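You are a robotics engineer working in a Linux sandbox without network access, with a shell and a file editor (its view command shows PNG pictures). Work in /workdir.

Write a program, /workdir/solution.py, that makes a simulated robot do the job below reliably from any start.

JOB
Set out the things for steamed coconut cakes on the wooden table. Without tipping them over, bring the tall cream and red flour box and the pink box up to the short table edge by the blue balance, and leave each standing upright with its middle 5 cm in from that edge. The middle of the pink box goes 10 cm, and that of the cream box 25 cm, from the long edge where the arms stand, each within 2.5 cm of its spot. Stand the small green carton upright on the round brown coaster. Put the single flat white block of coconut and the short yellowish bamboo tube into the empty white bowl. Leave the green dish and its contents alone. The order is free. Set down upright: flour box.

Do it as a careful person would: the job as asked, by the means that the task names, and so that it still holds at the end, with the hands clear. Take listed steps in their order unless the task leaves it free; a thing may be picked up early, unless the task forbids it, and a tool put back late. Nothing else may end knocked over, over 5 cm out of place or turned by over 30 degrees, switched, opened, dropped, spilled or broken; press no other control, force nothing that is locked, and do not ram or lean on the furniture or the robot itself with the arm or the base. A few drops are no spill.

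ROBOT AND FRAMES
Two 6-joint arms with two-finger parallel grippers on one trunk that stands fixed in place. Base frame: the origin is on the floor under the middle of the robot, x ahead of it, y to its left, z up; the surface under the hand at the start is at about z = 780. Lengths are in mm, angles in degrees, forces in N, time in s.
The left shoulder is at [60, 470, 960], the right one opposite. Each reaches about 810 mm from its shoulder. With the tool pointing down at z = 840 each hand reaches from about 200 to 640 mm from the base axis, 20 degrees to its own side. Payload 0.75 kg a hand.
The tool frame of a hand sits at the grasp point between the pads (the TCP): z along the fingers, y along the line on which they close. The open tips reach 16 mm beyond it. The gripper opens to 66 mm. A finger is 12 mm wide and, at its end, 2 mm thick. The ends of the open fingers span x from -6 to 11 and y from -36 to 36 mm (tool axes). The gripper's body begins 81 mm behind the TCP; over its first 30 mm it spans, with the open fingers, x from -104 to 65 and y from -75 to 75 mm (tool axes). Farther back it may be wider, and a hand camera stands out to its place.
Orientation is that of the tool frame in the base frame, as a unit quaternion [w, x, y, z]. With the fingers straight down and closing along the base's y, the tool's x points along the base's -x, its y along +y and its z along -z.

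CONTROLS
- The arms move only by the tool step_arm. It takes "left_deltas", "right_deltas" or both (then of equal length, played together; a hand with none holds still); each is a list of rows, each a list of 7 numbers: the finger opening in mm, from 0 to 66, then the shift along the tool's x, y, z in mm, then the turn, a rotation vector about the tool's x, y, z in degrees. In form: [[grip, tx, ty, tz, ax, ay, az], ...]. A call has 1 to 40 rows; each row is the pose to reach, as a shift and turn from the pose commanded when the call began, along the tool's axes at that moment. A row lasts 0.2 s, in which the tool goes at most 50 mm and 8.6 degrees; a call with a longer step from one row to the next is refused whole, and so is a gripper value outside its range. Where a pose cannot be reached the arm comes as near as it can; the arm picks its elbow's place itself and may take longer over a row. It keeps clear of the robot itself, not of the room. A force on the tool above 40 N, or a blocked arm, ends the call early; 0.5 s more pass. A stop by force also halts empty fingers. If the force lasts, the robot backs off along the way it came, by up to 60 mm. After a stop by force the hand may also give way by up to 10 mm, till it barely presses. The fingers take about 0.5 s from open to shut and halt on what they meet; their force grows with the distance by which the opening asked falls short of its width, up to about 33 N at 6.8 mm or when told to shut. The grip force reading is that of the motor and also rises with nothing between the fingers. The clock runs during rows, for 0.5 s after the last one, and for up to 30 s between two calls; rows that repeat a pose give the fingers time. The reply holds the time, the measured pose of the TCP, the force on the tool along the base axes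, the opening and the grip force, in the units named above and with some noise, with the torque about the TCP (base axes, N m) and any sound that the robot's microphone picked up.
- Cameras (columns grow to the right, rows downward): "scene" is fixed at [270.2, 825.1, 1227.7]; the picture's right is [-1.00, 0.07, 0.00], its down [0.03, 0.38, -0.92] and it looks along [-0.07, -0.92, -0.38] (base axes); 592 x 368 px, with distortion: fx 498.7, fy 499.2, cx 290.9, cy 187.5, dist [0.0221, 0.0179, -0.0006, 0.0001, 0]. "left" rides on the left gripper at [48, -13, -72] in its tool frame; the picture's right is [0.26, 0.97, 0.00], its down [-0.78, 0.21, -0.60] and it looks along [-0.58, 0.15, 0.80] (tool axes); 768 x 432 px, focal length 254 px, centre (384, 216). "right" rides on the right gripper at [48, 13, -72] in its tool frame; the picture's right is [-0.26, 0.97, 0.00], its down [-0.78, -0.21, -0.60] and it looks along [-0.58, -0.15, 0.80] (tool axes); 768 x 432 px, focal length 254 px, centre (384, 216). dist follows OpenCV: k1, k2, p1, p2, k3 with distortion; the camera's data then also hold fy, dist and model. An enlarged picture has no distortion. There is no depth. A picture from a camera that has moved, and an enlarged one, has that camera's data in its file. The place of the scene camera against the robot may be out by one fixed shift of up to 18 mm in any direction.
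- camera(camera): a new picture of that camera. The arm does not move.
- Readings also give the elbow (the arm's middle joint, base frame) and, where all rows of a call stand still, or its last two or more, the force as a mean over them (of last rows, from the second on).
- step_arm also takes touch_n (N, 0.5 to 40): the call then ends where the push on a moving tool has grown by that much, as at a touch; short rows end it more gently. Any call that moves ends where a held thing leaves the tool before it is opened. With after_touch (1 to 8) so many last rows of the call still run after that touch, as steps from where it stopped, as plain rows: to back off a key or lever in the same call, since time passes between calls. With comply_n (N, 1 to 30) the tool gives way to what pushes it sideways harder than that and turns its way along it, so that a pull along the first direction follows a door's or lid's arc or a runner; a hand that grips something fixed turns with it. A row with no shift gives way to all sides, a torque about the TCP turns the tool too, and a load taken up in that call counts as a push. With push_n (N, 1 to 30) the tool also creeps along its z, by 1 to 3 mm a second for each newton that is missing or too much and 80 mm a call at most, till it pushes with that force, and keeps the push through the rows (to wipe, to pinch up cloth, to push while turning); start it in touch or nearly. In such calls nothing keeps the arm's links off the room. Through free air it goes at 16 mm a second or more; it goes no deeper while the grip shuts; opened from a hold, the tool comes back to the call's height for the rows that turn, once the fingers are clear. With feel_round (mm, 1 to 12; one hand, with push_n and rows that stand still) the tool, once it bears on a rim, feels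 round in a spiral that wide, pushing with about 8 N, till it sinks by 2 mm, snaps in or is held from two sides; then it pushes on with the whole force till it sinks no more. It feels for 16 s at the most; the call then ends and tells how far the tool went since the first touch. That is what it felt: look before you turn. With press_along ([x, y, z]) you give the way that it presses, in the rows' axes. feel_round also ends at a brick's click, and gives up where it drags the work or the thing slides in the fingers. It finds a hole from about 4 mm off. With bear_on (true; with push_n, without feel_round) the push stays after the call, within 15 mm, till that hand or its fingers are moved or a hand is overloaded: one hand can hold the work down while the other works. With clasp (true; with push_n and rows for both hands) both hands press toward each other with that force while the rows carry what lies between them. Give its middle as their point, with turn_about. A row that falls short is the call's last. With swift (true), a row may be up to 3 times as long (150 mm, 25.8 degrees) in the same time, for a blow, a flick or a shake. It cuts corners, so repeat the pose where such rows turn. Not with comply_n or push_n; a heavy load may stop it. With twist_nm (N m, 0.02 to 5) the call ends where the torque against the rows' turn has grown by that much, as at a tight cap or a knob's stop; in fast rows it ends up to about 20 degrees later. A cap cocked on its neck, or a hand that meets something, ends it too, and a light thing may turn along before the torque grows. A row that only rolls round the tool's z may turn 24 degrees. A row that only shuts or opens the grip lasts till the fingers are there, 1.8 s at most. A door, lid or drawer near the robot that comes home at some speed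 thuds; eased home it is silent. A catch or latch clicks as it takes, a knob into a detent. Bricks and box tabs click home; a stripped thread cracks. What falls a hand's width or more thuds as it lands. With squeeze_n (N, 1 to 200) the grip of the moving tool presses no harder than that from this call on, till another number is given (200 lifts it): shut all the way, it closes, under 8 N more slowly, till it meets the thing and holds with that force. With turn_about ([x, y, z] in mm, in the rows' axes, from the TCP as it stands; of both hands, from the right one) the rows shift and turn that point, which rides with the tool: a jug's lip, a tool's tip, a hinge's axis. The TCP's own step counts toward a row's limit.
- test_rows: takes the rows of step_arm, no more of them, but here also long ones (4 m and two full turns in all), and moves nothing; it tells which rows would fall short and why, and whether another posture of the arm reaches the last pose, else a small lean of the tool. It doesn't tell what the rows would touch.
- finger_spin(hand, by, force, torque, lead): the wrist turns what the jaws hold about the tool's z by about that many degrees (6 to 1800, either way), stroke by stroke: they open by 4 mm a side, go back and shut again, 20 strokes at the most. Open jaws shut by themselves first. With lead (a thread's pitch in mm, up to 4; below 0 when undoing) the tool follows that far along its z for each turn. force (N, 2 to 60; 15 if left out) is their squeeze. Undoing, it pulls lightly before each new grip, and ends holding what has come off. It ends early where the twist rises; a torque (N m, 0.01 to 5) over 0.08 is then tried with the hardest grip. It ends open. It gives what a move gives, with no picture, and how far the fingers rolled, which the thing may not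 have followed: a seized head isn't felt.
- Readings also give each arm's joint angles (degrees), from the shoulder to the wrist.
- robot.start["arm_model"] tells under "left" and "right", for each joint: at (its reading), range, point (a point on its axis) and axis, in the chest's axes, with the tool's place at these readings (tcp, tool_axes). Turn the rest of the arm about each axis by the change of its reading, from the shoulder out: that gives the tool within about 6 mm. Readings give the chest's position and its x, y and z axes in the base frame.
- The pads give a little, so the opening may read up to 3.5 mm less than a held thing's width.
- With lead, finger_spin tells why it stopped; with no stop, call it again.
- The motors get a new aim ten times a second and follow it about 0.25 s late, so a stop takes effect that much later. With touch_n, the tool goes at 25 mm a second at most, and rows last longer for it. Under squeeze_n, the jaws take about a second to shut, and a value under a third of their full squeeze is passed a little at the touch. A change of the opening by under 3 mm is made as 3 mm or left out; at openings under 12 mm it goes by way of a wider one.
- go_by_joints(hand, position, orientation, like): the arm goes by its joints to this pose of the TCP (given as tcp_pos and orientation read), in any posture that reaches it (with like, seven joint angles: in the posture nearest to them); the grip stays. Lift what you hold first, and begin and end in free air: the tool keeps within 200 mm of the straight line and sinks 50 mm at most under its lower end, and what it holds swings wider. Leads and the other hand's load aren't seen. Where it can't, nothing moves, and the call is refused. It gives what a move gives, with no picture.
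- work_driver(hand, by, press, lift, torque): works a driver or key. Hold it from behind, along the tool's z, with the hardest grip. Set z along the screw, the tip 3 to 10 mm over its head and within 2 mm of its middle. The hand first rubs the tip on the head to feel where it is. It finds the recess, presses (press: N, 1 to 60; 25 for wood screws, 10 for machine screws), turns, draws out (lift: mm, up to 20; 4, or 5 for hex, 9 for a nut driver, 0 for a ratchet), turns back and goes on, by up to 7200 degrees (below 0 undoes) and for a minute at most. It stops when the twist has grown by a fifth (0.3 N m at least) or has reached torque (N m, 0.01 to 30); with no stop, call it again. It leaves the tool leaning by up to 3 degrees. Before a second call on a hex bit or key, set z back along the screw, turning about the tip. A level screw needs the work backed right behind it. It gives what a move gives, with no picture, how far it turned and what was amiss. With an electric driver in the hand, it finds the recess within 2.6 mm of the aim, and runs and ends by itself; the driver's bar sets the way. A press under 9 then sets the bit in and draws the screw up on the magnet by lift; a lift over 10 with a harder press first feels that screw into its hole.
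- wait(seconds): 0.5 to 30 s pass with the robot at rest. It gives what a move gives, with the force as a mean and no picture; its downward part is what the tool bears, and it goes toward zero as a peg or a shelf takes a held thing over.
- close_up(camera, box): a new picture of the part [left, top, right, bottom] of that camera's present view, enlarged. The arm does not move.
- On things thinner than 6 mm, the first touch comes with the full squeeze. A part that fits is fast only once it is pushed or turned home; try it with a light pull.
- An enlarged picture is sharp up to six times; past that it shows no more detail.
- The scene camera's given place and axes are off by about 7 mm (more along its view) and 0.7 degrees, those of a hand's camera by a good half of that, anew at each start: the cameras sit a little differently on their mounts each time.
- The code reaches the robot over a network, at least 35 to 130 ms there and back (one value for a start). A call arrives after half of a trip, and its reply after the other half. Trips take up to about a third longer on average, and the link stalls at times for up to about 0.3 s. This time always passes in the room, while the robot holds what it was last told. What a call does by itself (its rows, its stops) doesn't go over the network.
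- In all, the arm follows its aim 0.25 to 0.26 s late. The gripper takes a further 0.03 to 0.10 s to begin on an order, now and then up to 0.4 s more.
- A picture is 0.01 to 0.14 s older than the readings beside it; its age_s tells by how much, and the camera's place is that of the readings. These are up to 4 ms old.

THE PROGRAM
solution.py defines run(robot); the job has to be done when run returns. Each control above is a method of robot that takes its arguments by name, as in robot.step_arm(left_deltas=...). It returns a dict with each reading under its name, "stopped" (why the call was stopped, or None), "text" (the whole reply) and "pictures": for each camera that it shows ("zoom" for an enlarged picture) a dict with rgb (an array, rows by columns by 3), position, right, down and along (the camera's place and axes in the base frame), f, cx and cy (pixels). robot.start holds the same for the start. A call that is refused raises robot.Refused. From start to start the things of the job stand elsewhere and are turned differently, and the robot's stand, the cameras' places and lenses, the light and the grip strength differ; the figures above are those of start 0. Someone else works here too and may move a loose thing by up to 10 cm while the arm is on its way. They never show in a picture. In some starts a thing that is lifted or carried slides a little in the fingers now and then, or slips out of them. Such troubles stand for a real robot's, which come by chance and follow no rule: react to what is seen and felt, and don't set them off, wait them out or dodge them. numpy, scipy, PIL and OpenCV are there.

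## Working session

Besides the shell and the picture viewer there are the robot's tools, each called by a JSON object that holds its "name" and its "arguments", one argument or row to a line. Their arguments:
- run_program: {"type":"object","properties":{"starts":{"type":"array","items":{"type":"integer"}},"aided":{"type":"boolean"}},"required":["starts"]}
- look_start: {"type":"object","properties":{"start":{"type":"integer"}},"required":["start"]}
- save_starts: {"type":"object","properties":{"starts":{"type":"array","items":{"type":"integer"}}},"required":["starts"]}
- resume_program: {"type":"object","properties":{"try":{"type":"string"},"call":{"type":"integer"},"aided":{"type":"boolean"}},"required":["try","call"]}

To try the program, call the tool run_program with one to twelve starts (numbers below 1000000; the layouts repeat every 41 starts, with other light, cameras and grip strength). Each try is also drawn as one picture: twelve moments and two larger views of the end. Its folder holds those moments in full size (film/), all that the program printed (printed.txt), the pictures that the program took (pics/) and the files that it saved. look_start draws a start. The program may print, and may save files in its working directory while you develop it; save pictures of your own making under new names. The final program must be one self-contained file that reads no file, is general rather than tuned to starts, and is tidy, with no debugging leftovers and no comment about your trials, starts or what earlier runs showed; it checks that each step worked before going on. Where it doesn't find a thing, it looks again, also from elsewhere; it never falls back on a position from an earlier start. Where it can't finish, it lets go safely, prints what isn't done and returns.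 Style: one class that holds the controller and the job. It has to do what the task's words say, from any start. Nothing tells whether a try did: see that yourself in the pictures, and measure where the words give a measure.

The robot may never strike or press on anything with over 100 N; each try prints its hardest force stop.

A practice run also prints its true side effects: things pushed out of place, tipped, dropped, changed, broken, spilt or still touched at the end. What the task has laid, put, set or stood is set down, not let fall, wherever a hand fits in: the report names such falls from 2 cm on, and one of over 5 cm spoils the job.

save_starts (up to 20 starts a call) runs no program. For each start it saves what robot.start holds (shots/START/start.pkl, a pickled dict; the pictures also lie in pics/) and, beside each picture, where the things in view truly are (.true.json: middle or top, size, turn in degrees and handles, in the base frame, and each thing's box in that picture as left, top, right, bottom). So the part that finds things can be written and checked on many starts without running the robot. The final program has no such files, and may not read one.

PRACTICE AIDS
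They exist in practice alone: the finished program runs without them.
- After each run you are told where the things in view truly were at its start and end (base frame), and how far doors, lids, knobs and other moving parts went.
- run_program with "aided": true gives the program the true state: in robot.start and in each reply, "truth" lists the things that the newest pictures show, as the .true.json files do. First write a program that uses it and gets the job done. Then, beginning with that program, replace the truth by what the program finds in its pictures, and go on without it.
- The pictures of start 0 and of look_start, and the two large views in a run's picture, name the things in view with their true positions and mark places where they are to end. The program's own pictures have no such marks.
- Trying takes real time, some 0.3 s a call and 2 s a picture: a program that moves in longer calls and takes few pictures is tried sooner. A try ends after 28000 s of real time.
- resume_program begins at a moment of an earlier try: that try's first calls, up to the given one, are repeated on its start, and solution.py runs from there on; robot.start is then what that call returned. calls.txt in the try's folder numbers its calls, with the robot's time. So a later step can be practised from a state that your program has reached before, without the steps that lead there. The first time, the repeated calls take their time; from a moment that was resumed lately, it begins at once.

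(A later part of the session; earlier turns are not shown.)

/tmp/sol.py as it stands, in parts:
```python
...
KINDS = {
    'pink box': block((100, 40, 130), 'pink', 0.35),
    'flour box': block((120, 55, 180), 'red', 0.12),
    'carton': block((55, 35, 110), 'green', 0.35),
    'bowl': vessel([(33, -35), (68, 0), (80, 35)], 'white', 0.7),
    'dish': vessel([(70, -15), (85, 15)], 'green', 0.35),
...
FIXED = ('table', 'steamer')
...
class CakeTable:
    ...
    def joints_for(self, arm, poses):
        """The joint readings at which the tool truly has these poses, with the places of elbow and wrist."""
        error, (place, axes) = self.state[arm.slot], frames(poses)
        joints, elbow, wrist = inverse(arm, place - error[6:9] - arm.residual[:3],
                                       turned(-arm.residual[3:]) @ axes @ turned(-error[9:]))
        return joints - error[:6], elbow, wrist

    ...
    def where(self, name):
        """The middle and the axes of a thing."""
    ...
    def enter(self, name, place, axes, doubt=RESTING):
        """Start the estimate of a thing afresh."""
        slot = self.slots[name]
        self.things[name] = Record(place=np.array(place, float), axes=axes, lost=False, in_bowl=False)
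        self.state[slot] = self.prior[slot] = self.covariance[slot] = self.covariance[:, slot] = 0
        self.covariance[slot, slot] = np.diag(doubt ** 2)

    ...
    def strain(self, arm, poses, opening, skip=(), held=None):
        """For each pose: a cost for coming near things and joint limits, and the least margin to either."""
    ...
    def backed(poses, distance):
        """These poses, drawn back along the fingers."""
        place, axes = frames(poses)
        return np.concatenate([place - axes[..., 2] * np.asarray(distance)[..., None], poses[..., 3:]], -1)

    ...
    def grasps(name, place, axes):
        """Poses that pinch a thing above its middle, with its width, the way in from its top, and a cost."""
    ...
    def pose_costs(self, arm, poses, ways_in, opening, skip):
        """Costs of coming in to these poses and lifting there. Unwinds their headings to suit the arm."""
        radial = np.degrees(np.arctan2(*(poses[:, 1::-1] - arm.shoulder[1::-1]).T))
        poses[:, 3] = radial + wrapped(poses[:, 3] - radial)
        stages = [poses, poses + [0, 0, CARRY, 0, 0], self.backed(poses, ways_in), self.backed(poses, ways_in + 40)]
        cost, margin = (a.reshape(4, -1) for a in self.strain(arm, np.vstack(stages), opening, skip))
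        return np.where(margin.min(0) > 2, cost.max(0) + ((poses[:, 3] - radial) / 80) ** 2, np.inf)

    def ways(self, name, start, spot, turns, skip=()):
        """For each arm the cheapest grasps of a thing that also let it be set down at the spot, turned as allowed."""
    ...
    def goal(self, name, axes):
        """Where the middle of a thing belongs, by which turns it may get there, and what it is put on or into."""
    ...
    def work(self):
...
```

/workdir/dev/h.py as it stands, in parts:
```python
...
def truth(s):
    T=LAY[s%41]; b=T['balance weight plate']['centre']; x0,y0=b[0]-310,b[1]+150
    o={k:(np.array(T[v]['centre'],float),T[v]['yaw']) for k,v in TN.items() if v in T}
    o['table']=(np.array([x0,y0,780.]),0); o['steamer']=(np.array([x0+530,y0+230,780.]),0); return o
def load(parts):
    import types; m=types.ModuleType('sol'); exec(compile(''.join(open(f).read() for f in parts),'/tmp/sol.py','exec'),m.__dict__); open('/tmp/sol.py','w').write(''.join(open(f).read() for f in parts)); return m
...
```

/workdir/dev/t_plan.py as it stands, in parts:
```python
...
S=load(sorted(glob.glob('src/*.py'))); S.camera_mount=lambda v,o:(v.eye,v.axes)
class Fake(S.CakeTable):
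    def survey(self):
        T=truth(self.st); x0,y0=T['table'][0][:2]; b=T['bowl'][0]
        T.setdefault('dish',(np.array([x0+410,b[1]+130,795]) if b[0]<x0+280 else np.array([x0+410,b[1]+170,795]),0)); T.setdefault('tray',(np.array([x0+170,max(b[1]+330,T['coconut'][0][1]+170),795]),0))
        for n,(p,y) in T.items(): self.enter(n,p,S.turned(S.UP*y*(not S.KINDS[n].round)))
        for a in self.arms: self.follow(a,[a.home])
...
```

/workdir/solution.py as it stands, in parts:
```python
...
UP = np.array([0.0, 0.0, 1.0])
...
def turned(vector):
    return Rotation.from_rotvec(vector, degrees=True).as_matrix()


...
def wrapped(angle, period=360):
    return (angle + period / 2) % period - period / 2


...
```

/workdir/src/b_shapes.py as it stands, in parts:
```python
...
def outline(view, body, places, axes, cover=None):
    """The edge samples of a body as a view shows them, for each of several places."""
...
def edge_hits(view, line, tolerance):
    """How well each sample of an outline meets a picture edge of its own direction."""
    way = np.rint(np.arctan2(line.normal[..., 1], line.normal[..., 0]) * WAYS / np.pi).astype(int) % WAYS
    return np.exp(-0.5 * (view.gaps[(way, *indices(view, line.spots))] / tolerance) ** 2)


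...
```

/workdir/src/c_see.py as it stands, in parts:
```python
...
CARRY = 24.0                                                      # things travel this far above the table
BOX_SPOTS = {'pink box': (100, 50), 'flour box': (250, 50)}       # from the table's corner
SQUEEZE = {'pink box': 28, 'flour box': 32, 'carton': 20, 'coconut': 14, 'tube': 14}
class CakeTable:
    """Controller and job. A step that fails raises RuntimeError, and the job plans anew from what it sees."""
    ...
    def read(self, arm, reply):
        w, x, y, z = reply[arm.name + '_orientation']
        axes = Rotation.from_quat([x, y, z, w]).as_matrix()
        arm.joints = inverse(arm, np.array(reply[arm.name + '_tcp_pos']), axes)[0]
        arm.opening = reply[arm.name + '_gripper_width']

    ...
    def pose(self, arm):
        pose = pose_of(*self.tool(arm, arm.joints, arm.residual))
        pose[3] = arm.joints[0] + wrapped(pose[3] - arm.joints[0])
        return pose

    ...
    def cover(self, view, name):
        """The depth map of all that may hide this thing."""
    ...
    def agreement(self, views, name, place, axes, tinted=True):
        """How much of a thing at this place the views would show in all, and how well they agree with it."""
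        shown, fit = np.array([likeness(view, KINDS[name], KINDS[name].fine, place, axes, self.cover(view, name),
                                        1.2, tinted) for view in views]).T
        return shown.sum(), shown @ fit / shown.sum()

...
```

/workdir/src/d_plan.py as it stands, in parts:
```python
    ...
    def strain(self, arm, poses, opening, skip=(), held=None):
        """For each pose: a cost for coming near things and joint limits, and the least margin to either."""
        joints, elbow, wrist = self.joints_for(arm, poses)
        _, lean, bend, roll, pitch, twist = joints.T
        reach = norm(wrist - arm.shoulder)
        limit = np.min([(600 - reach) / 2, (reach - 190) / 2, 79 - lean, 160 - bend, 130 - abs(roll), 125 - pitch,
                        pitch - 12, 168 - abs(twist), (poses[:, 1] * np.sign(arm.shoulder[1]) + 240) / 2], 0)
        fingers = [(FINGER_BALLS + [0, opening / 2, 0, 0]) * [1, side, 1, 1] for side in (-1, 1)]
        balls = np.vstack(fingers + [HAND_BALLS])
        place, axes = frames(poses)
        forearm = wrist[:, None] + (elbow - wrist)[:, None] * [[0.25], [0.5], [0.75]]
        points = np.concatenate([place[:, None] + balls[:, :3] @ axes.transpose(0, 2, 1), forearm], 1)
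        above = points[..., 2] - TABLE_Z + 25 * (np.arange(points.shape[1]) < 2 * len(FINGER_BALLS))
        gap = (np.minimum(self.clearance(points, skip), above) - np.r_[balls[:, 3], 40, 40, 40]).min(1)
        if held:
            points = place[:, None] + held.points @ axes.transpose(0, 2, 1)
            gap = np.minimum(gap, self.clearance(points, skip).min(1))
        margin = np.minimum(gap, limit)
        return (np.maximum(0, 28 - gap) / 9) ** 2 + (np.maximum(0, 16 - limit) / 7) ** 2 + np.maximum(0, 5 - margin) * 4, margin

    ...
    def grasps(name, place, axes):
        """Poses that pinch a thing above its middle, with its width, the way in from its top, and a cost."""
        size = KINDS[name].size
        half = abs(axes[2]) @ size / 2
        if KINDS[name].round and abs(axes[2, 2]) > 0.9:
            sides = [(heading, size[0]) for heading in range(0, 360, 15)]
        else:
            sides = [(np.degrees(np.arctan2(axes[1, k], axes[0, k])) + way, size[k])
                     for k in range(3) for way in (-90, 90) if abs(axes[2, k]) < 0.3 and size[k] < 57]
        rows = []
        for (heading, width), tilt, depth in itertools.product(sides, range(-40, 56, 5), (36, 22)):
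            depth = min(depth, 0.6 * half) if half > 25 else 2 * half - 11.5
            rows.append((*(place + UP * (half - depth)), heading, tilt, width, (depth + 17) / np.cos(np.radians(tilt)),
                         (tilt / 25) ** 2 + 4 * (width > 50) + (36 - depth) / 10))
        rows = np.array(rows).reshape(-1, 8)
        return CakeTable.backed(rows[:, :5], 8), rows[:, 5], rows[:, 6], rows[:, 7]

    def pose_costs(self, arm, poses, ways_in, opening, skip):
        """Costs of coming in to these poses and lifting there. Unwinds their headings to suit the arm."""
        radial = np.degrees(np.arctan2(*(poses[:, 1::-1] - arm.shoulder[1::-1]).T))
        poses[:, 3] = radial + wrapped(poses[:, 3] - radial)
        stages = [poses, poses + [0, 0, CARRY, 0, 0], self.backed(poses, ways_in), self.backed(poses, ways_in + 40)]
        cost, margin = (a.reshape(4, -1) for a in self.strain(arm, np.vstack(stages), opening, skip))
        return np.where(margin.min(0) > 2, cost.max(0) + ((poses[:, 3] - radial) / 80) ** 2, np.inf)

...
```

View /workdir/view/a.png

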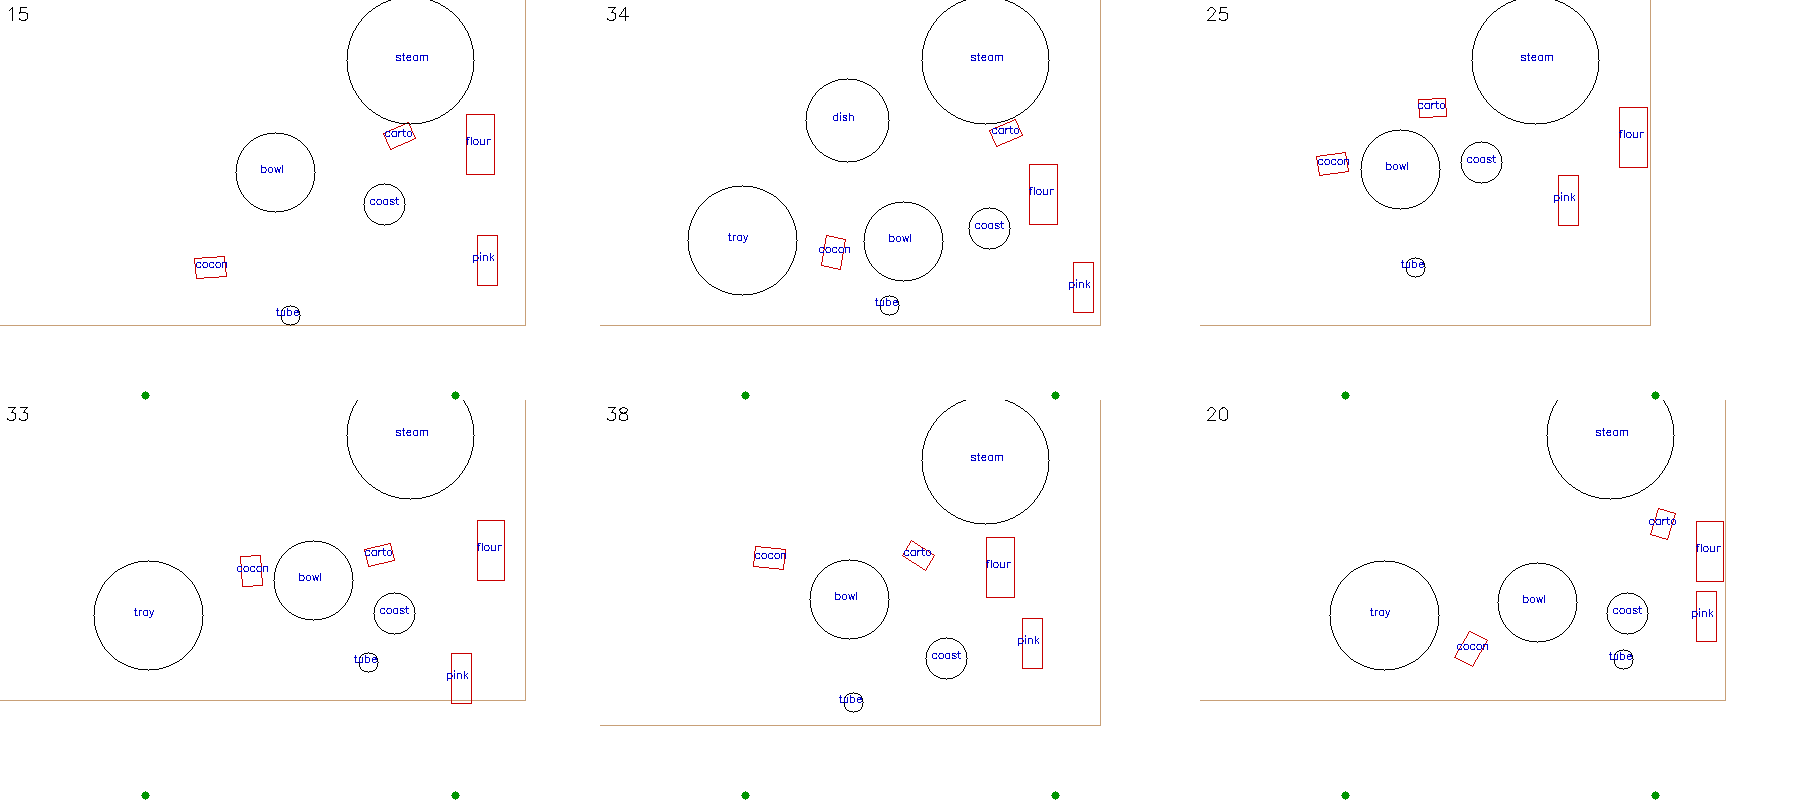

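```bash
cd /workdir; cat > /tmp/d1.py <<'E'
import sys; sys.path.insert(0,'dev')
from t_plan import *
for st in (15,34):
    c=Fake(S.Record(start=pickle.load(open(f'shots/{st}/start.pkl','rb')))); c.st=st; c.log=''; c.t=c.looks=0; c.survey()
    for n in S.BOX_SPOTS: c.enter(n,c.goal(n,np.eye(3))[0],np.eye(3))
    pl,ax=c.where('carton'); print(pl, c.where('steamer')[0], truth(st)['carton'])
    g,w,wi,l=c.grasps('carton',pl,ax); arm=c.arms[1]
    cost=c.pose_costs(arm,g,wi,66,('carton',))
    for i in range(len(g)):
        if g[i,4]>=40 or np.isfinite(cost[i]):
            st4=np.array([g[i],g[i]+[0,0,24,0,0],c.backed(g[i],wi[i]),c.backed(g[i],wi[i]+40)])
            m=c.strain(arm,st4,66,('carton',))[1]
            if m.min()>-15: print(g[i],w[i],cost[i],m,c.joints_for(arm,st4)[0][0])
    print(len(c.ways('carton',(pl,ax),*c.goal('carton',ax)[:2])))
E
python3 /tmp/d1.py
```

```text
[ 578. -199.  835.] [ 730. -220.  780.] (array([ 578., -199.,  835.]), 115.0)
[ 573.3 -201.2  863.1   25.    40. ] 55.0 inf [-1.8 -1.8  6.4  9.4] [28.4 42.1 82.7 -8.1 15.4 10.4]
[ 573.3 -201.2  874.1   25.    40. ] 55.0 inf [-1.8 -1.8  7.3 10.1] [28.4 40.9 82.3 -7.4 17.   9.6]
[ 572.9 -201.4  862.7   25.    45. ] 55.0 inf [-4.8 -1.4 -2.4  0.3] [ 28.5  41.4  86.8 -19.8   7.2  22.1]
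[ 572.9 -201.4  873.7   25.    45. ] 55.0 inf [-3.3  0.2 -1.4  1. ] [ 28.5  40.2  86.5 -16.3   8.7  18.6]
[ 572.4 -201.6  862.1   25.    50. ] 55.0 inf [-8.8 -8.7 -8.8 -7.8] [  28.6   41.3   90.4 -121.4    3.2  123.7]
[ 572.4 -201.6  873.1   25.    50. ] 55.0 inf [-9.3 -7.6 -8.7 -7.4] [ 28.6  39.9  90.2 -91.4   2.7  93.6]
0
[ 584. -212.  835.] [ 730. -170.  780.] (array([ 584., -212.,  835.]), 114.0)
[ 579.3 -214.1  863.1   24.    40. ] 55.0 inf [-2.3 -2.3  3.   9.3] [26.9 41.9 82.9 -7.  15.3  9. ]
[ 579.3 -214.1  874.1   24.    40. ] 55.0 inf [-2.3 -2.3  7.2 10.1] [26.9 40.7 82.5 -6.4 16.9  8.3]
[ 578.8 -214.3  862.7   24.    45. ] 55.0 inf [-5.  -1.5 -5.5  0.2] [ 27.   41.3  87.  -17.4   7.   19.4]
[ 578.8 -214.3  873.7   24.    45. ] 55.0 inf [-3.4  0.1 -1.6  0.9] [ 27.   40.   86.7 -14.2   8.6  16.2]
[ 578.4 -214.5  862.1   24.    50. ] 55.0 inf [ -9.1  -9.1 -13.5  -8.2] [  27.1   41.1   90.6 -126.5    2.9  128.5]
[ 578.4 -214.5  873.1   24.    50. ] 55.0 inf [-9.7 -7.8 -9.2 -7.7] [ 27.1  39.8  90.4 -93.3   2.3  95.2]
0
```

```bash
cd /workdir; python3 - <<'E'
p='src/d_plan.py'; s=open(p).read()
s=s.replace("pitch - 12,","pitch - 9,")
old=s[s.index("                     for k in range(3) for way in (-90, 90) if abs"):s.index("    def pose_costs")]
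new='''                     for k in range(3) for way in (-90, 90) if abs(axes[2, k]) < 0.3 and size[k] < 61]
        rows = []
        for (heading, width), tilt, (depth, short) in itertools.product(sides, range(-40, 56, 5), PINCHES):
            depth = min(depth, 0.6 * half) if half > 25 else 2 * half - 11.5
            point = place + turned(UP * heading) @ (-short * np.sign(tilt), 0, half - depth)
            rows.append((*point, heading, tilt, width, (depth + 17) / np.cos(np.radians(tilt)),
                         (tilt / 25) ** 2 + (max(0, width - 45) / 5) ** 2 + (36 - depth) / 10 + 0.7 * short))
        rows = np.array(rows).reshape(-1, 8)
        return CakeTable.backed(rows[:, :5], 8), rows[:, 5], rows[:, 6], rows[:, 7]

'''
s=s.replace(old,new)
open(p,'w').write(s)
p='src/c_see.py'; s=open(p).read()
s=s.replace("BOX_SPOTS = {","PINCHES = (36, 0), (22, 0), (30, 8)                               # how far below the top and short of the middle\nBOX_SPOTS = {")
open(p,'w').write(s)
p='dev/t_plan.py'; s=open(p).read()
old=s[s.index("        T.setdefault('dish'"):s.index("        for n,(p,y) in T.items()")]
s=s.replace(old,"")
open(p,'w').write(s)
E
cat > dev/dbg.py <<'E'


# ================= development logging
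import time as _time, traceback as _tb, pickle as _pickle
np.set_printoptions(precision=1, suppress=True, linewidth=200)
_TN={'flour box':'rice flour box','pink box':'jelly powder box','carton':'coconut milk carton','bowl':'egg bowl','dish':'tempeh dish','tray':'dumpling tray','tube':'bamboo tube','coconut':'coconut piece','coaster':'coaster'}
class _Spy:
    def __init__(s, r):
        s.r, s.start, s.Refused, s.clock, s.n, s.truth, s.last = r, r.start, r.Refused, 0, 0, {}, r.start
        s.f = open('log.txt', 'w'); s.tape = []; s.fresh = set()
    def log(s, *a):
        print(f'[{s.n} {s.clock:.0f}]', *a, file=s.f, flush=True)
    def __getattr__(s, k):
        def call(**kw):
            s.n += 1
            out = getattr(s.r, k)(**kw)
            s.clock = out.get('clock', s.clock)
            s.tape.append((k, kw, {a: (b if a != 'pictures' else {c: {e: f for e, f in d.items() if e != 'rgb'} for c, d in b.items()}) for a, b in out.items()}))
            if k != 'camera': s.last = out
            if k == 'camera' and out.get('truth'):
                t = out['truth']; t = t.get('things', t) if isinstance(t, dict) else t
                s.fresh = set()
                for e in t:
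                    if isinstance(e, dict) and 'centre' in e: s.truth[e['name']] = e; s.fresh.add(e['name'])
            if out.get('stopped'): s.log('STOP', out['stopped'])
            for line in out.get('text', '').split('\n'):
                if 'sound' in line.lower() or 'thud' in line: s.log('TEXT', line[:200])
            return out
        return call
class _Dbg(CakeTable):
    pics = 0
    def err(self, n):
        e = self.robot.truth.get(_TN.get(n))
        if not e or _TN[n] not in self.robot.fresh: return ''
        p, a = self.where(n)
        return f"err{p - e['centre']}" + ('' if KINDS[n].round else f"/{wrapped(np.degrees(np.arctan2(a[1, 0], a[0, 0])) - e['yaw'], 180):.0f}") + (f" TILT{e['tilt']}" if e.get('tilt') else '')
    def draw(self, v):
        im = (cv2.cvtColor(v.lab, cv2.COLOR_Lab2BGR) * 255).astype(np.uint8)
        for n in self.things:
            l = outline(v, KINDS[n].fine, *self.where(n), self.cover(v, n)); h = edge_hits(v, l, 1.2 + .8 * l.scale)
            for u, w, k in zip(l.spots, l.weight, h):
                if w > 0: cv2.circle(im, tuple(np.rint(u).astype(int).tolist()), 1, (255, 255, 0) if k > .5 else (0, 0, 255), -1)
        cv2.putText(im, str(v.n), (5, 25), 0, .8, (0, 255, 255), 2)
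        cv2.imwrite(f'o{v.n:03d}.jpg', im)
    def snap(self, arm):
        v = super().snap(arm); v.n = self.robot.n; return v
    def map_table(self, views):
        super().map_table(views)
        self.robot.fresh = set(self.robot.truth)
        for n in self.things: self.robot.log('  map', n, self.where(n)[0], self.err(n), np.round(self.agreement(views, n, *self.where(n)), 2).tolist())
        for v in views: self.draw(v)
    def look(self, arm, watch=None):
        out = super().look(arm, watch); v = arm.view; self.draw(v)
        fits = {n: self.agreement([v], n, *self.where(n), tinted=False) for n in self.things if n not in FIXED}
        held = arm.held and arm.held.name
        self.robot.log('  look', arm.name[0], self.pose(arm), 'res', arm.residual, '|', watch, self.err(watch) if watch in self.things else '',
                       f'| held {self.err(held)} w{arm.opening:.1f}' if held else '', '|', ' '.join(f'{n[:4]}{s:.1f}:{f:.2f}' for n, (s, f) in fits.items() if s > .15 and (f < .7 or n == watch)), 'MOVED ' + str(out) if out else '')
        return out
    def look_for(self, name, *a):
        self.robot.log('LOOKFOR', name); out = super().look_for(name, *a); self.robot.log('  ->', out, out and self.where(name)[0], out and self.err(name)); return out
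    def pick(self, way):
        self.robot.log('PICK', way.name, way.arm.name, way.grasp, '->', way.put, way.base, f'w{way.width} c{way.cost:.0f}'); super().pick(way)
    def set_grip(self, arm, opening, **o):
        super().set_grip(arm, opening, **o); self.robot.log('  grip', opening, '->', arm.opening, self.robot.last[arm.name + '_gripper_force'], self.pose(arm))
    def lower(self, arm, put):
        try: super().lower(arm, put)
        finally: self.robot.log('  lowered', self.pose(arm) - put, self.robot.last[arm.name + '_force'])
def run(robot):
    global print
    spy = _Spy(robot); import builtins
    def print(*a, **k):
        if 'file' in k: return builtins.print(*a, **k)
        spy.log('PRINT', *a); builtins.print(*a)
    try:
        c = _Dbg(spy); c.work()
        spy.log('END', {n: c.where(n)[0].round().tolist() for n in c.things}, f'cpu {_time.process_time():.0f}')
    except Exception:
        spy.log('CRASH', _tb.format_exc()); raise
    finally:
        _pickle.dump(spy.tape, open('tape.pkl', 'wb'))
E
cat > mk.sh <<'E'
cd /workdir; cat src/*.py > solution.py; [ "$1" = clean ] || cat dev/dbg.py >> solution.py; python3 -c "import ast;ast.parse(open('/workdir/solution.py').read())"
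E
sh mk.sh; python3 dev/t_plan.py 15 34 25 33 38 3 2>&1 | sort -n
```

```text
3 12s sim116 L32  | pink r t0 c0 | flou r t15 c5 | cart r t50 c9 | coco l t5 c12 | tube l t10 c5 
15 13s sim119 L31  | pink r t0 c0 | flou r t20 c5 | coco l t10 c13 | tube l t15 c7 | cart r t40 c24 wide h35 
25 12s sim115 L31  | pink r t0 c2 | flou r t10 c5 | cart l t35 c8 wide h39 | coco l t5 c12 | tube l t5 c5 
33 11s sim119 L30  | pink r t0 c1 | flou r t0 c4 | cart r t15 c4 h36 | coco l t-20 c42 m-1 | tube r t20 c6 
34 15s sim84 L21  | pink r t10 c1 | flou r t0 c4 | coco l t5 c20 m4 | tube l t5 c5 ['carton']
38 12s sim113 L31  | pink r t10 c1 | flou r t25 c6 | cart r t25 c3 h37 | coco l t0 c11 | tube l t0 c5 
```

{"name": "run_program", "arguments": {
  "starts": [0,3,4],
  "aided": true
}}

```text
start 0: the program ran to its end; ended at 302 s after 242 calls; force stops 0; side effects: none; picture: runs/008_start0/film.png
truly, at the start (base frame, mm): jelly powder box middle [407.0, -155.0, 845.0], turned 0.0 degrees; rice flour box middle [555.0, -237.0, 870.0], turned 0.0 degrees; coconut milk carton middle [408.0, -66.0, 835.0], turned 10.0 degrees; coaster middle [284.0, -122.0, 783.0], turned -76.0 degrees; coconut piece middle [245.0, 268.0, 788.0], turned -164.0 degrees; egg bowl middle [369.0, 85.0, 816.0], turned 78.0 degrees; bamboo tube middle [230.0, -26.0, 815.0], turned 12.0 degrees; balance weight plate middle [510.0, -500.0, 861.0], turned to 0.0 degrees (shut 0.0, open 12.0); dumpling middle [390.0, 356.0, 799.0], turned 0.0 degrees; dumpling middle [323.0, 382.0, 801.0], turned -13.0 degrees; tempeh slice middle [610.0, 170.0, 791.0], turned 0.0 degrees; tempeh slice middle [610.0, 206.0, 791.0], turned 0.0 degrees; tempeh dish middle [610.0, 206.0, 795.0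], turned 0.0 degrees
truly, at the end (base frame, mm): jelly powder box middle [301.0, -299.0, 845.0], turned 0.0 degrees; rice flour box middle [449.0, -300.0, 870.0], turned 0.0 degrees; coconut milk carton middle [285.0, -121.0, 841.0], turned 24.0 degrees; coaster middle [284.0, -122.0, 783.0], turned -76.0 degrees; coconut piece middle [372.0, 84.0, 803.0], turned 166.0 degrees; egg bowl middle [369.0, 85.0, 816.0], turned 78.0 degrees; bamboo tube middle [369.0, 84.0, 846.0], turned 11.0 degrees; dumpling middle [323.0, 382.0, 801.0], turned -13.0 degrees; dumpling middle [324.0, 450.0, 801.0], turned 85.0 degrees; dumpling middle [390.0, 356.0, 799.0], turned 0.0 degrees; dumpling tray middle [370.0, 416.0, 796.0], turned 0.0 degrees; dumpling middle [387.0, 466.0, 799.0], turned -28.0 degrees; dumpling middle [428.0, 416.0, 801.0], turned -22.0 degrees; balance weight plate middle [510.0, -500.0, 861.0], turned to 0.0 degrees (shut 0.0, open 12.0)
truly, parts that move: balance weight plate turns from 0 (shut) to 12 (open) degrees: 0 at the start, 0 to 0 on the way, 0 at the end; balance beam turns from 0 (shut) to 7 (open) degrees: -0 at the start, -0 to -0 on the way, -0 at the end; balance goods pan turns from 0 (shut) to 12 (open) degrees: 0 at the start, 0 to 0 on the way, 0 at the end
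Planning anew: the right hand is held up.
Planning anew: the right hand is held up.

start 3: the program ran to its end; ended at 446 s after 373 calls; force stops 0; side effects: none; picture: runs/008_start3/film.png
truly, at the start (base frame, mm): jelly powder box middle [380.0, -328.0, 845.0], turned 0.0 degrees; rice flour box middle [537.0, -164.0, 870.0], turned 0.0 degrees; coconut milk carton middle [631.0, -87.0, 835.0], turned 174.0 degrees; coaster middle [326.0, -126.0, 783.0], turned 85.0 degrees; coconut piece middle [284.0, 225.0, 788.0], turned 61.0 degrees; egg bowl middle [465.0, 70.0, 816.0], turned 90.0 degrees; bamboo tube middle [281.0, 130.0, 815.0], turned 14.0 degrees; balance weight plate middle [560.0, -500.0, 861.0], turned to 0.0 degrees (shut 0.0, open 12.0); balance beam middle [670.0, -500.0, 832.0], turned to -0.0 degrees (shut 0.0, open 7.0); market balance middle [670.0, -500.0, 802.0], turned 0.0 degrees; dumpling middle [440.0, 352.0, 799.0], turned 0.0 degrees; dumpling middle [373.0, 378.0, 801.0], turned -13.0 degrees; balance goods pan middle [780.0, -500.0, 885.0], turned to 0.0 degrees (shut 0.0, open 12.0); tempeh slice middle [660.0, 166.0, 791.0], turned 0.0 degrees; tempeh slice middle [660.0, 202.0, 791.0], turned 0.0 degrees; tempeh dish middle [660.0, 202.0, 795.0], turned 0.0 degrees
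truly, at the end (base frame, mm): jelly powder box middle [346.0, -299.0, 845.0], turned 0.0 degrees; wooden table top [675.0, 400.0, 780.0], turned 0.0 degrees; rice flour box middle [494.0, -298.0, 870.0], turned 0.0 degrees; coconut milk carton middle [585.0, -138.0, 835.0], turned 172.0 degrees; coaster middle [326.0, -126.0, 783.0], turned 85.0 degrees; coconut piece middle [284.0, 225.0, 788.0], turned 61.0 degrees; egg bowl middle [465.0, 70.0, 816.0], turned 90.0 degrees; bamboo tube middle [281.0, 130.0, 815.0], turned 14.0 degrees; dumpling middle [373.0, 378.0, 801.0], turned -13.0 degrees; dumpling middle [374.0, 446.0, 801.0], turned 85.0 degrees; dumpling middle [440.0, 352.0, 799.0], turned 0.0 degrees; dumpling tray middle [420.0, 412.0, 796.0], turned 0.0 degrees; dumpling middle [437.0, 462.0, 799.0], turned -28.0 degrees; dumpling middle [478.0, 412.0, 801.0], turned -22.0 degrees; balance weight plate middle [560.0, -500.0, 861.0], turned to 0.0 degrees (shut 0.0, open 12.0)
truly, parts that move: balance weight plate turns from 0 (shut) to 12 (open) degrees: 0 at the start, 0 to 0 on the way, 0 at the end; balance beam turns from 0 (shut) to 7 (open) degrees: -0 at the start, -0 to -0 on the way, -0 at the end; balance goods pan turns from 0 (shut) to 12 (open) degrees: 0 at the start, 0 to 0 on the way, 0 at the end
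Planning anew: something has been moved.
Planning anew: something has been moved.
Planning anew: a finger has landed on the carton.
Planning anew: a finger has landed on the carton.
Planning anew: a finger has landed on the carton.
Planning anew: a finger has landed on the carton.
Planning anew: the right hand is held up.
Planning anew: the right hand is held up.
Planning anew: a finger has landed on the carton.
Planning anew: the right hand is held up.
Planning anew: a finger has landed on the carton.
Planning anew: the right hand is held up.
Planning anew: a finger has landed on the carton.
Planning anew: the right hand is held up.
Planning anew: the right hand is held up.
Planning anew: the right hand is held up.
Planning anew: the right hand is held up.
Planning anew: the right hand is held up.
Planning anew: the right hand is held up.
Planning anew: the right hand is held up.
Planning anew: the right hand is held up.
Planning anew: the right hand is held up.

start 4: the program ran to its end; ended at 381 s after 297 calls; force stops 0; side effects: none; picture: runs/008_start4/film.png
truly, at the start (base frame, mm): jelly powder box middle [323.0, -384.0, 845.0], turned 0.0 degrees; rice flour box middle [544.0, -419.0, 870.0], turned 0.0 degrees; coconut milk carton middle [517.0, -170.0, 835.0], turned -72.0 degrees; coaster middle [276.0, -218.0, 783.0], turned 28.0 degrees; coconut piece middle [250.0, 41.0, 788.0], turned -163.0 degrees; egg bowl middle [440.0, -43.0, 816.0], turned 0.0 degrees; bamboo tube middle [392.0, -159.0, 815.0], turned 158.0 degrees; balance weight plate middle [510.0, -600.0, 861.0], turned to 0.0 degrees (shut 0.0, open 12.0); dumpling middle [387.0, 337.0, 799.0], turned -28.0 degrees; dumpling middle [324.0, 321.0,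 801.0], turned 85.0 degrees; bread slice middle [370.0, 630.0, 787.0]; dumpling middle [428.0, 287.0, 801.0], turned -22.0 degrees; dumpling tray middle [370.0, 287.0, 796.0], turned 0.0 degrees; dumpling middle [323.0, 253.0, 801.0], turned -13.0 degrees; dumpling middle [390.0, 227.0, 799.0], turned 0.0 degrees; coffee bean bowl middle [630.0, 580.0, 811.0], turned 0.0 degrees
truly, at the end (base frame, mm): jelly powder box middle [301.0, -399.0, 845.0], turned 0.0 degrees; wooden table top [625.0, 300.0, 780.0], turned 0.0 degrees; rice flour box middle [450.0, -396.0, 870.0], turned -1.0 degrees; coconut milk carton middle [279.0, -218.0, 841.0], turned -99.0 degrees; coaster middle [276.0, -218.0, 783.0], turned 28.0 degrees; coconut piece middle [249.0, 31.0, 788.0], turned -162.0 degrees; egg bowl middle [440.0, -43.0, 816.0], turned 0.0 degrees; bamboo tube middle [392.0, -159.0, 815.0], turned 158.0 degrees; dumpling middle [324.0, 321.0, 801.0], turned 85.0 degrees; dumpling middle [323.0, 253.0, 801.0], turned -13.0 degrees; dumpling middle [387.0, 337.0, 799.0], turned -28.0 degrees; dumpling tray middle [370.0, 287.0, 796.0], turned 0.0 degrees; dumpling middle [390.0, 227.0, 799.0], turned 0.0 degrees; dumpling middle [428.0, 287.0, 801.0], turned -22.0 degrees
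truly, parts that move: balance weight plate turns from 0 (shut) to 12 (open) degrees: 0 at the start, 0 to 0 on the way, 0 at the end; balance beam turns from 0 (shut) to 7 (open) degrees: -0 at the start, -0 to -0 on the way, -0 at the end; balance goods pan turns from 0 (shut) to 12 (open) degrees: 0 at the start, 0 to 0 on the way, 0 at the end
Planning anew: the right hand is held up.
Planning anew: the right hand is held up.
Planning anew: a finger has landed on the coconut.
Planning anew: the right hand is held up.
Planning anew: the right hand is held up.
Planning anew: the right hand is held up.
Planning anew: the right hand is held up.
Planning anew: the right hand is held up.
Planning anew: the right hand is held up.
Planning anew: the right hand is held up.
Planning anew: a finger has landed on the coconut.
Planning anew: the right hand is held up.
Planning anew: the right hand is held up.
Planning anew: the right hand is held up.
Planning anew: the right hand is held up.
Planning anew: the right hand is held up.
Planning anew: the right hand is held up.
Planning anew: the right hand is held up.
Planning anew: the right hand is held up.
Planning anew: the right hand is held up.
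Planning anew: the right hand is held up.
```

```bash
cd /workdir; ls runs/008_start0 | head -20 | tr '\n' ' '; cut -c1-210 runs/008_start0/log.txt
```

```text
calls.txt film film.png log.txt o005.jpg o008.jpg o011.jpg o014.jpg o017.jpg o020.jpg o023.jpg o026.jpg o029.jpg o032.jpg o035.jpg o045.jpg o048.jpg o062.jpg o065.jpg o068.jpg [26 32]   map pink box [ 404.4 -155.5  845. ] err[-2.6 -0.5 -0. ]/0 [3.9, 0.94]
[26 32]   map flour box [ 552.8 -237.8  870.1] err[-2.2 -0.8  0.1]/0 [4.37, 0.77]
[26 32]   map carton [405.2 -66.4 834.8] err[-2.8 -0.4 -0.2]/1 [5.04, 0.92]
[26 32]   map bowl [366.   85.  815.4] err[-3.   0.  -0.6] [4.49, 0.95]
[26 32]   map dish [604.3 205.1 794.9] err[-5.7 -0.9 -0.1] [4.44, 0.87]
[26 32]   map tray [366.1 414.8 795. ] err[-3.9 -1.2 -1. ] [3.2, 0.95]
[26 32]   map steamer [ 728.2 -120.1  779.9]  [4.11, 0.86]
[26 32]   map table [ 197.4 -349.9  780. ]  [3.26, 0.75]
[26 32]   map tube [227.2 -26.3 815.1] err[-2.8 -0.3  0.1] [3.55, 0.88]
[26 32]   map coconut [241.7 267.1 787.9] err[-3.3 -0.9 -0.1]/0 [3.0, 0.74]
[26 32]   map coaster [ 280.5 -122.4  782.9] err[-3.5 -0.4 -0.1] [4.03, 0.86]
[26 32] PICK pink box right [ 405.1 -155.5  882.     0.1   -5. ] -> [ 298.1 -299.9  882.1    0.    -5. ] table w40.0 c2
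[29 48]   look r [ 328.4 -249.1 1046.5    2.9   -5.2] res [-0.2 -0.1 -0.3 -0.1 -0.1  0.1] | pink box err[-2.6 -0.7 -0. ]/0  | pink0.7:0.95 
[32 52]   look r [ 414.4 -154.   975.6    0.    -5.3] res [ 0.1  0.1 -0.1  0.   0.1  0. ] | pink box err[-2.8 -0.7 -0. ]/0  | pink1.0:1.00 
[35 54]   look r [ 409.  -158.1  932.2    0.1   -5.1] res [-0.3  0.2 -0.  -0.  -0.   0.1] | pink box err[-3. -1. -0.]/0  | pink1.0:0.99 bowl0.2:0.61 
[40 61]   grip 0 -> 38.9 25.8 [ 403.5 -155.5  879.2    0.4   -5.4]
[45 68]   look r [ 355.9 -217.4  904.7   17.1   -4.6] res [-0.1  0.1  0.2  0.   0.   0.1] | table  | held err[-3.2 -1.2  0.5]/0 TILT1 w38.9 |  
[48 71]   look r [ 296.3 -299.3  905.1   -0.1   -4.5] res [-0.1 -0.1 -0.2  0.   0.1  0. ] | table  | held err[-3.7 -1.  -0.1]/-0 TILT1 w38.9 |  
[57 79]   lowered [ 1.1 -0.6 -1.2 -0.1  0.4] [2.5, -0.8, 27.1]
[58 80]   grip 56.0 -> 55.9 0.0 [ 296.6 -301.5  872.6   -0.4   -4.5]
[60 84]   grip 66.0 -> 65.9 0.0 [ 303.6 -301.5  964.7   -0.4   -5.1]
[62 85]   look r [ 303.7 -301.3  965.1   -0.6   -5.2] res [-0.2  0.2 -0.1  0.   0.1 -0.1] | pink box err[-3.3 -1.3 -0. ]/-0  | pink1.0:1.00 
[62 85] PICK flour box right [ 549.8 -237.9  931.5    0.    25. ] -> [ 444.1 -300.2  931.5   -0.    25. ] table w55.0 c6
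[65 88]   look r [ 507.3 -234.6 1020.6    0.2   25.1] res [-0.   0.9 -0.6 -0.2  0.  -0.1] | flour box err[-1.6 -0.7  0.1]/-0  | flou0.7:0.95 
[68 91]   look r [ 524.4 -238.4  982.3   -0.    24.5] res [-0.   0.5 -0.4 -0.2  0.1  0. ] | flour box err[-1.4 -0.5  0.1]/0  | flou0.7:0.98 
[76 100]   grip 0 -> 52.9 32.1 [ 552.9 -237.4  933.2    0.    25.1]
[77 102] PRINT Planning anew: the right hand is held up.
[78 103]   grip 66.0 -> 65.9 0.1 [ 551.9 -238.   946.8    0.5   23.9]
[81 107]   look r [ 511.2 -237.7 1037.8    0.2   24.3] res [-0.2  0.6 -0.2 -0.2  0.  -0. ] | None   |  
[81 107] PICK flour box right [ 543.3 -241.9  931.4    0.8   20. ] -> [ 444.9 -300.3  931.6   -0.    20. ] table w55.0 c5
[84 109]   look r [ 509.1 -243.8 1031.7    0.8   20.9] res [-0.2  0.8 -0.1 -0.2 -0.  -0. ] | flour box err[-2.1  0.2 -0.2]/1  | flou0.7:0.95 dish0.2:0.69 
[87 112]   look r [ 523.8 -241.9  982.4    0.9   19.9] res [ 0.2  0.3 -0.5 -0.2  0.1 -0.1] | flour box err[-1.6 -0.3 -0.2]/0  | flou0.8:0.98 
[92 119]   grip 0 -> 52.9 32.5 [ 544.3 -242.3  929.2    0.5   20.2]
[97 124]   look r [ 446.  -299.5  958.     0.2   20.7] res [ 0.6  0.1 -0.1 -0.2 -0.1 -0. ] | table  | held err[-1.2 -1.3  0.6]/0 TILT1 w52.9 |  
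[106 132]   lowered [ 0.4 -0.2 -0.6  0.3  0.5] [-5.7, -1.4, 10.7]
[107 133]   grip 66.0 -> 65.9 0.1 [ 446.3 -299.5  926.     0.4   20.1]
[109 136]   grip 66.0 -> 65.9 0.1 [ 413.1 -299.7 1012.4    0.4   19.6]
[111 138]   look r [ 412.5 -299.6 1013.9    0.5   19.5] res [-0.3 -0.2  0.6 -0.1  0.1 -0. ] | flour box err[-1.  -0.7 -0. ]/0  | flou0.8:0.97 dish0.2:0.65 
[111 138] PICK carton right [405.8 -66.5 864.8  10.5   0. ] -> [ 280.5 -122.5  871.    25.5    0. ] coaster w35.0 c2
[114 142]   look r [ 409.5 -169.7  983.4    5.8    9.5] res [ 0.2  0.3 -0.2  0.1 -0.   0.1] | carton err[-2.6 -0.3 -0.2]/1  | cart0.7:0.97 
[117 145]   look r [406.5 -67.5 955.7  10.8  -0.3] res [-0.1  0.4 -0.4  0.1 -0.1  0. ] | carton err[-2.1 -0.1 -0.2]/0  | cart1.0:0.97 
[120 148]   look r [405.1 -65.4 913.4  10.4  -0. ] res [ 0.1  0.5  0.1  0.3 -0.1 -0. ] | carton err[-1.4  0.1 -0.3]/0  | cart1.0:0.98 bowl0.2:0.65 
[125 155]   grip 0 -> 34.8 19.7 [406.1 -65.7 863.1  10.1  -0.2]
[126 156] PRINT Planning anew: the right hand is held up.
[127 158]   grip 51.0 -> 50.7 0.0 [406.1 -67.4 881.1  10.2  -0.7]
[130 161]   look r [407.  -66.5 968.6  10.1  -0.8] res [ 0.1  0.4 -0.2 -0.  -0.   0.1] | None   |  
[130 161] PICK carton right [402.9 -71.5 865.    8.7   0. ] -> [ 280.6 -122.3  871.    23.7    0. ] coaster w35.0 c2
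[133 165]   look r [402.9 -72.2 952.    8.6  -0.5] res [-0.2  0.5 -0.5  0.1  0.1  0.1] | carton err[-2.2  0.3 -0.1]/0  | cart1.0:0.96 
[138 170]   look r [402.  -72.2 913.2   9.4  -0.2] res [-0.   0.3  0.3  0.2 -0.1 -0.1] | carton err[-1.7  0.2 -0.1]/0  | cart1.0:0.98 bowl0.2:0.67 
[143 177]   grip 0 -> 34.8 19.0 [402.7 -72.  860.3   9.3  -0.2]
[148 184]   look r [ 279.4 -122.8  887.    23.8    1. ] res [-0.7  0.4 -0.7  0.1 -0.1 -0.3] | coaster err[-2.3 -0.3 -0.2] | held err[-2.6 -0.3 -1.4]/-0 TILT1 w34.8 | coas0.6:0.96 
[157 192]   lowered [ 0.8  0.3 -2.4 -0.1  0.1] [1.3, 1.9, 14.9]
[158 193]   grip 51.0 -> 50.7 0.1 [ 281.4 -123.5  858.7   23.    -0.3]
[160 196]   grip 66.0 -> 65.9 0.0 [ 281.2 -122.9  943.8   23.2   -0.8]
[162 197]   look r [ 281.3 -122.7  945.5   23.3   -0.9] res [-0.6  0.3  0.5  0.1 -0.1 -0.1] | carton err[-3.3 -0.2 -0.1]/-0  | cart1.0:0.97 
[162 197] PICK coconut left [242.2 267.4 799.4  16.2   0. ] -> [366.6  85.3 807.5 -13.8   0. ] bowl w40.0 c12
[166 207]   look l [234.  304.3 990.    7.4  -2. ] res [-0.5 -0.3 -0.2  0.1 -0.1 -0.1] | coconut err[-2.9  0.3 -0.1]/0  | coco1.0:0.91 
[169 210]   look l [242.  265.1 863.6  16.   -0.2] res [ 0.1 -0.2  1.2 -0.1  0.   0. ] | coconut err[-3.1 -0.9 -0.2]/0  | coco1.0:0.87 
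[172 212]   look l [240.8 266.5 819.5  16.4  -0.1] res [-0.2 -0.1  0.6 -0.1  0.   0. ] | coconut err[-3.5 -1.  -0.2]/0  | coco1.0:0.81 
[179 221]   grip 0 -> 39.6 12.9 [240.8 268.7 798.1  16.4   0. ]
[183 227]   look l [321.4 202.4 881.    3.5  -0.4] res [-0.2  0.4 -0.2  0.   0.   0. ] | bowl err[-0.6 -1.7 -0.5] | held err[-3.5  0.4 -1.3]/-0 TILT1 w39.6 | bowl0.2:0.99 
[186 230]   look l [368.3  86.3 882.5 -13.8   0.1] res [ 0.1 -0.1 -0.4  0.2  0.   0.1] | bowl err[-2.2 -0.4 -0.4] | held err[-2.5  0.4 -0.8]/0 w39.6 | bowl0.5:1.00 
[195 239]   lowered [ 1.2 -0.4  5.4 -0.2  0.3] [-2.4, 5.9, 14.3]
[196 241]   grip 56.0 -> 55.5 0.1 [367.9  84.1 812.1 -13.9   0.3]
[198 245]   grip 66.0 -> 65.5 0.1 [363.3  85.8 889.2 -14.4  -1.9]
[200 246]   look l [363.4  85.4 890.  -14.4  -1.8] res [ 0.1 -0.2 -0.4  0.   0.   0.1] | coconut err[-3.   0.1 -7. ]/0  |  
[200 246] PICK tube left [227.5 -26.  837.2 -15.    0. ] -> [366.8  84.7 861.  -15.    0. ] bowl w40.0 c6
[203 253]   look l [229.1 -25.1 921.4 -15.    1. ] res [-0.3  0.6 -0.5  0.2 -0.3 -0.1] | tube err[-2.2  0.5  0.2]  | tube1.0:0.96 
[206 256]   look l [227.2 -27.3 876.  -14.8   0.6] res [-0.2  0.4 -0.6  0.1 -0.3 -0. ] | tube err[-2.2  0.5  0.2]  | tube1.0:0.98 
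[211 263]   grip 0 -> 40.0 13.3 [228.9 -23.9 834.7 -14.8   0.3]
[216 270]   look l [282.3  25.2 932.6 -17.5  -0.1] res [-0.7  1.1 -0.   0.1 -0.2 -0.2] | bowl err[-2.6  1.1 -0.4] | held err[-2.6  1.4  0.1] TILT1 w40.0 | bowl0.4:0.97 
[219 273]   look l [369.2  82.7 939.2 -15.2  -0.1] res [ 0.3 -0.1  0.1  0.   0.1 -0. ] | bowl err[-2.6  0.2 -0.4] | held err[-1.7  0.8 -0.3] TILT1 w40.0 | bowl0.4:1.00 coas0.2:0.68 
[229 283]   lowered [ 1.  -0.9  5.7  0.3  0.6] [3.9, -4.1, 15.4]
[230 285]   grip 56.0 -> 56.2 0.1 [368.3  84.  864.5 -14.7   0.6]
[232 288]   grip 66.0 -> 65.9 0.1 [366.9  86.1 960.6 -15.   -1.5]
[234 290]   look l [366.8  86.2 961.2 -14.9  -1.4] res [ 0.2  0.2 -0.  -0.  -0.   0. ] | tube err[ -1.4   0.1 -23. ]  | tube0.6:0.78 
[237 293]   look l [ 250.    70.5 1112.1  -15.    -1.5] res [-0.2  0.6  0.1 -0.1  0.  -0.1] | None   | tube0.5:0.54 
[241 299]   look r [ 249.9 -130.5 1121.    14.8   -2.3] res [ 0.1 -0.3  1.1  0.1  0.2 -0. ] | None   |  
[242 302] END {'pink box': [298.0, -301.0, 845.0], 'flour box': [449.0, -302.0, 870.0], 'carton': [282.0, -122.0, 841.0], 'bowl': [366.0, 85.0, 816.0], 'dish': [605.0, 206.0, 795.0], 'tray': [367.0, 415.0, 795.
```

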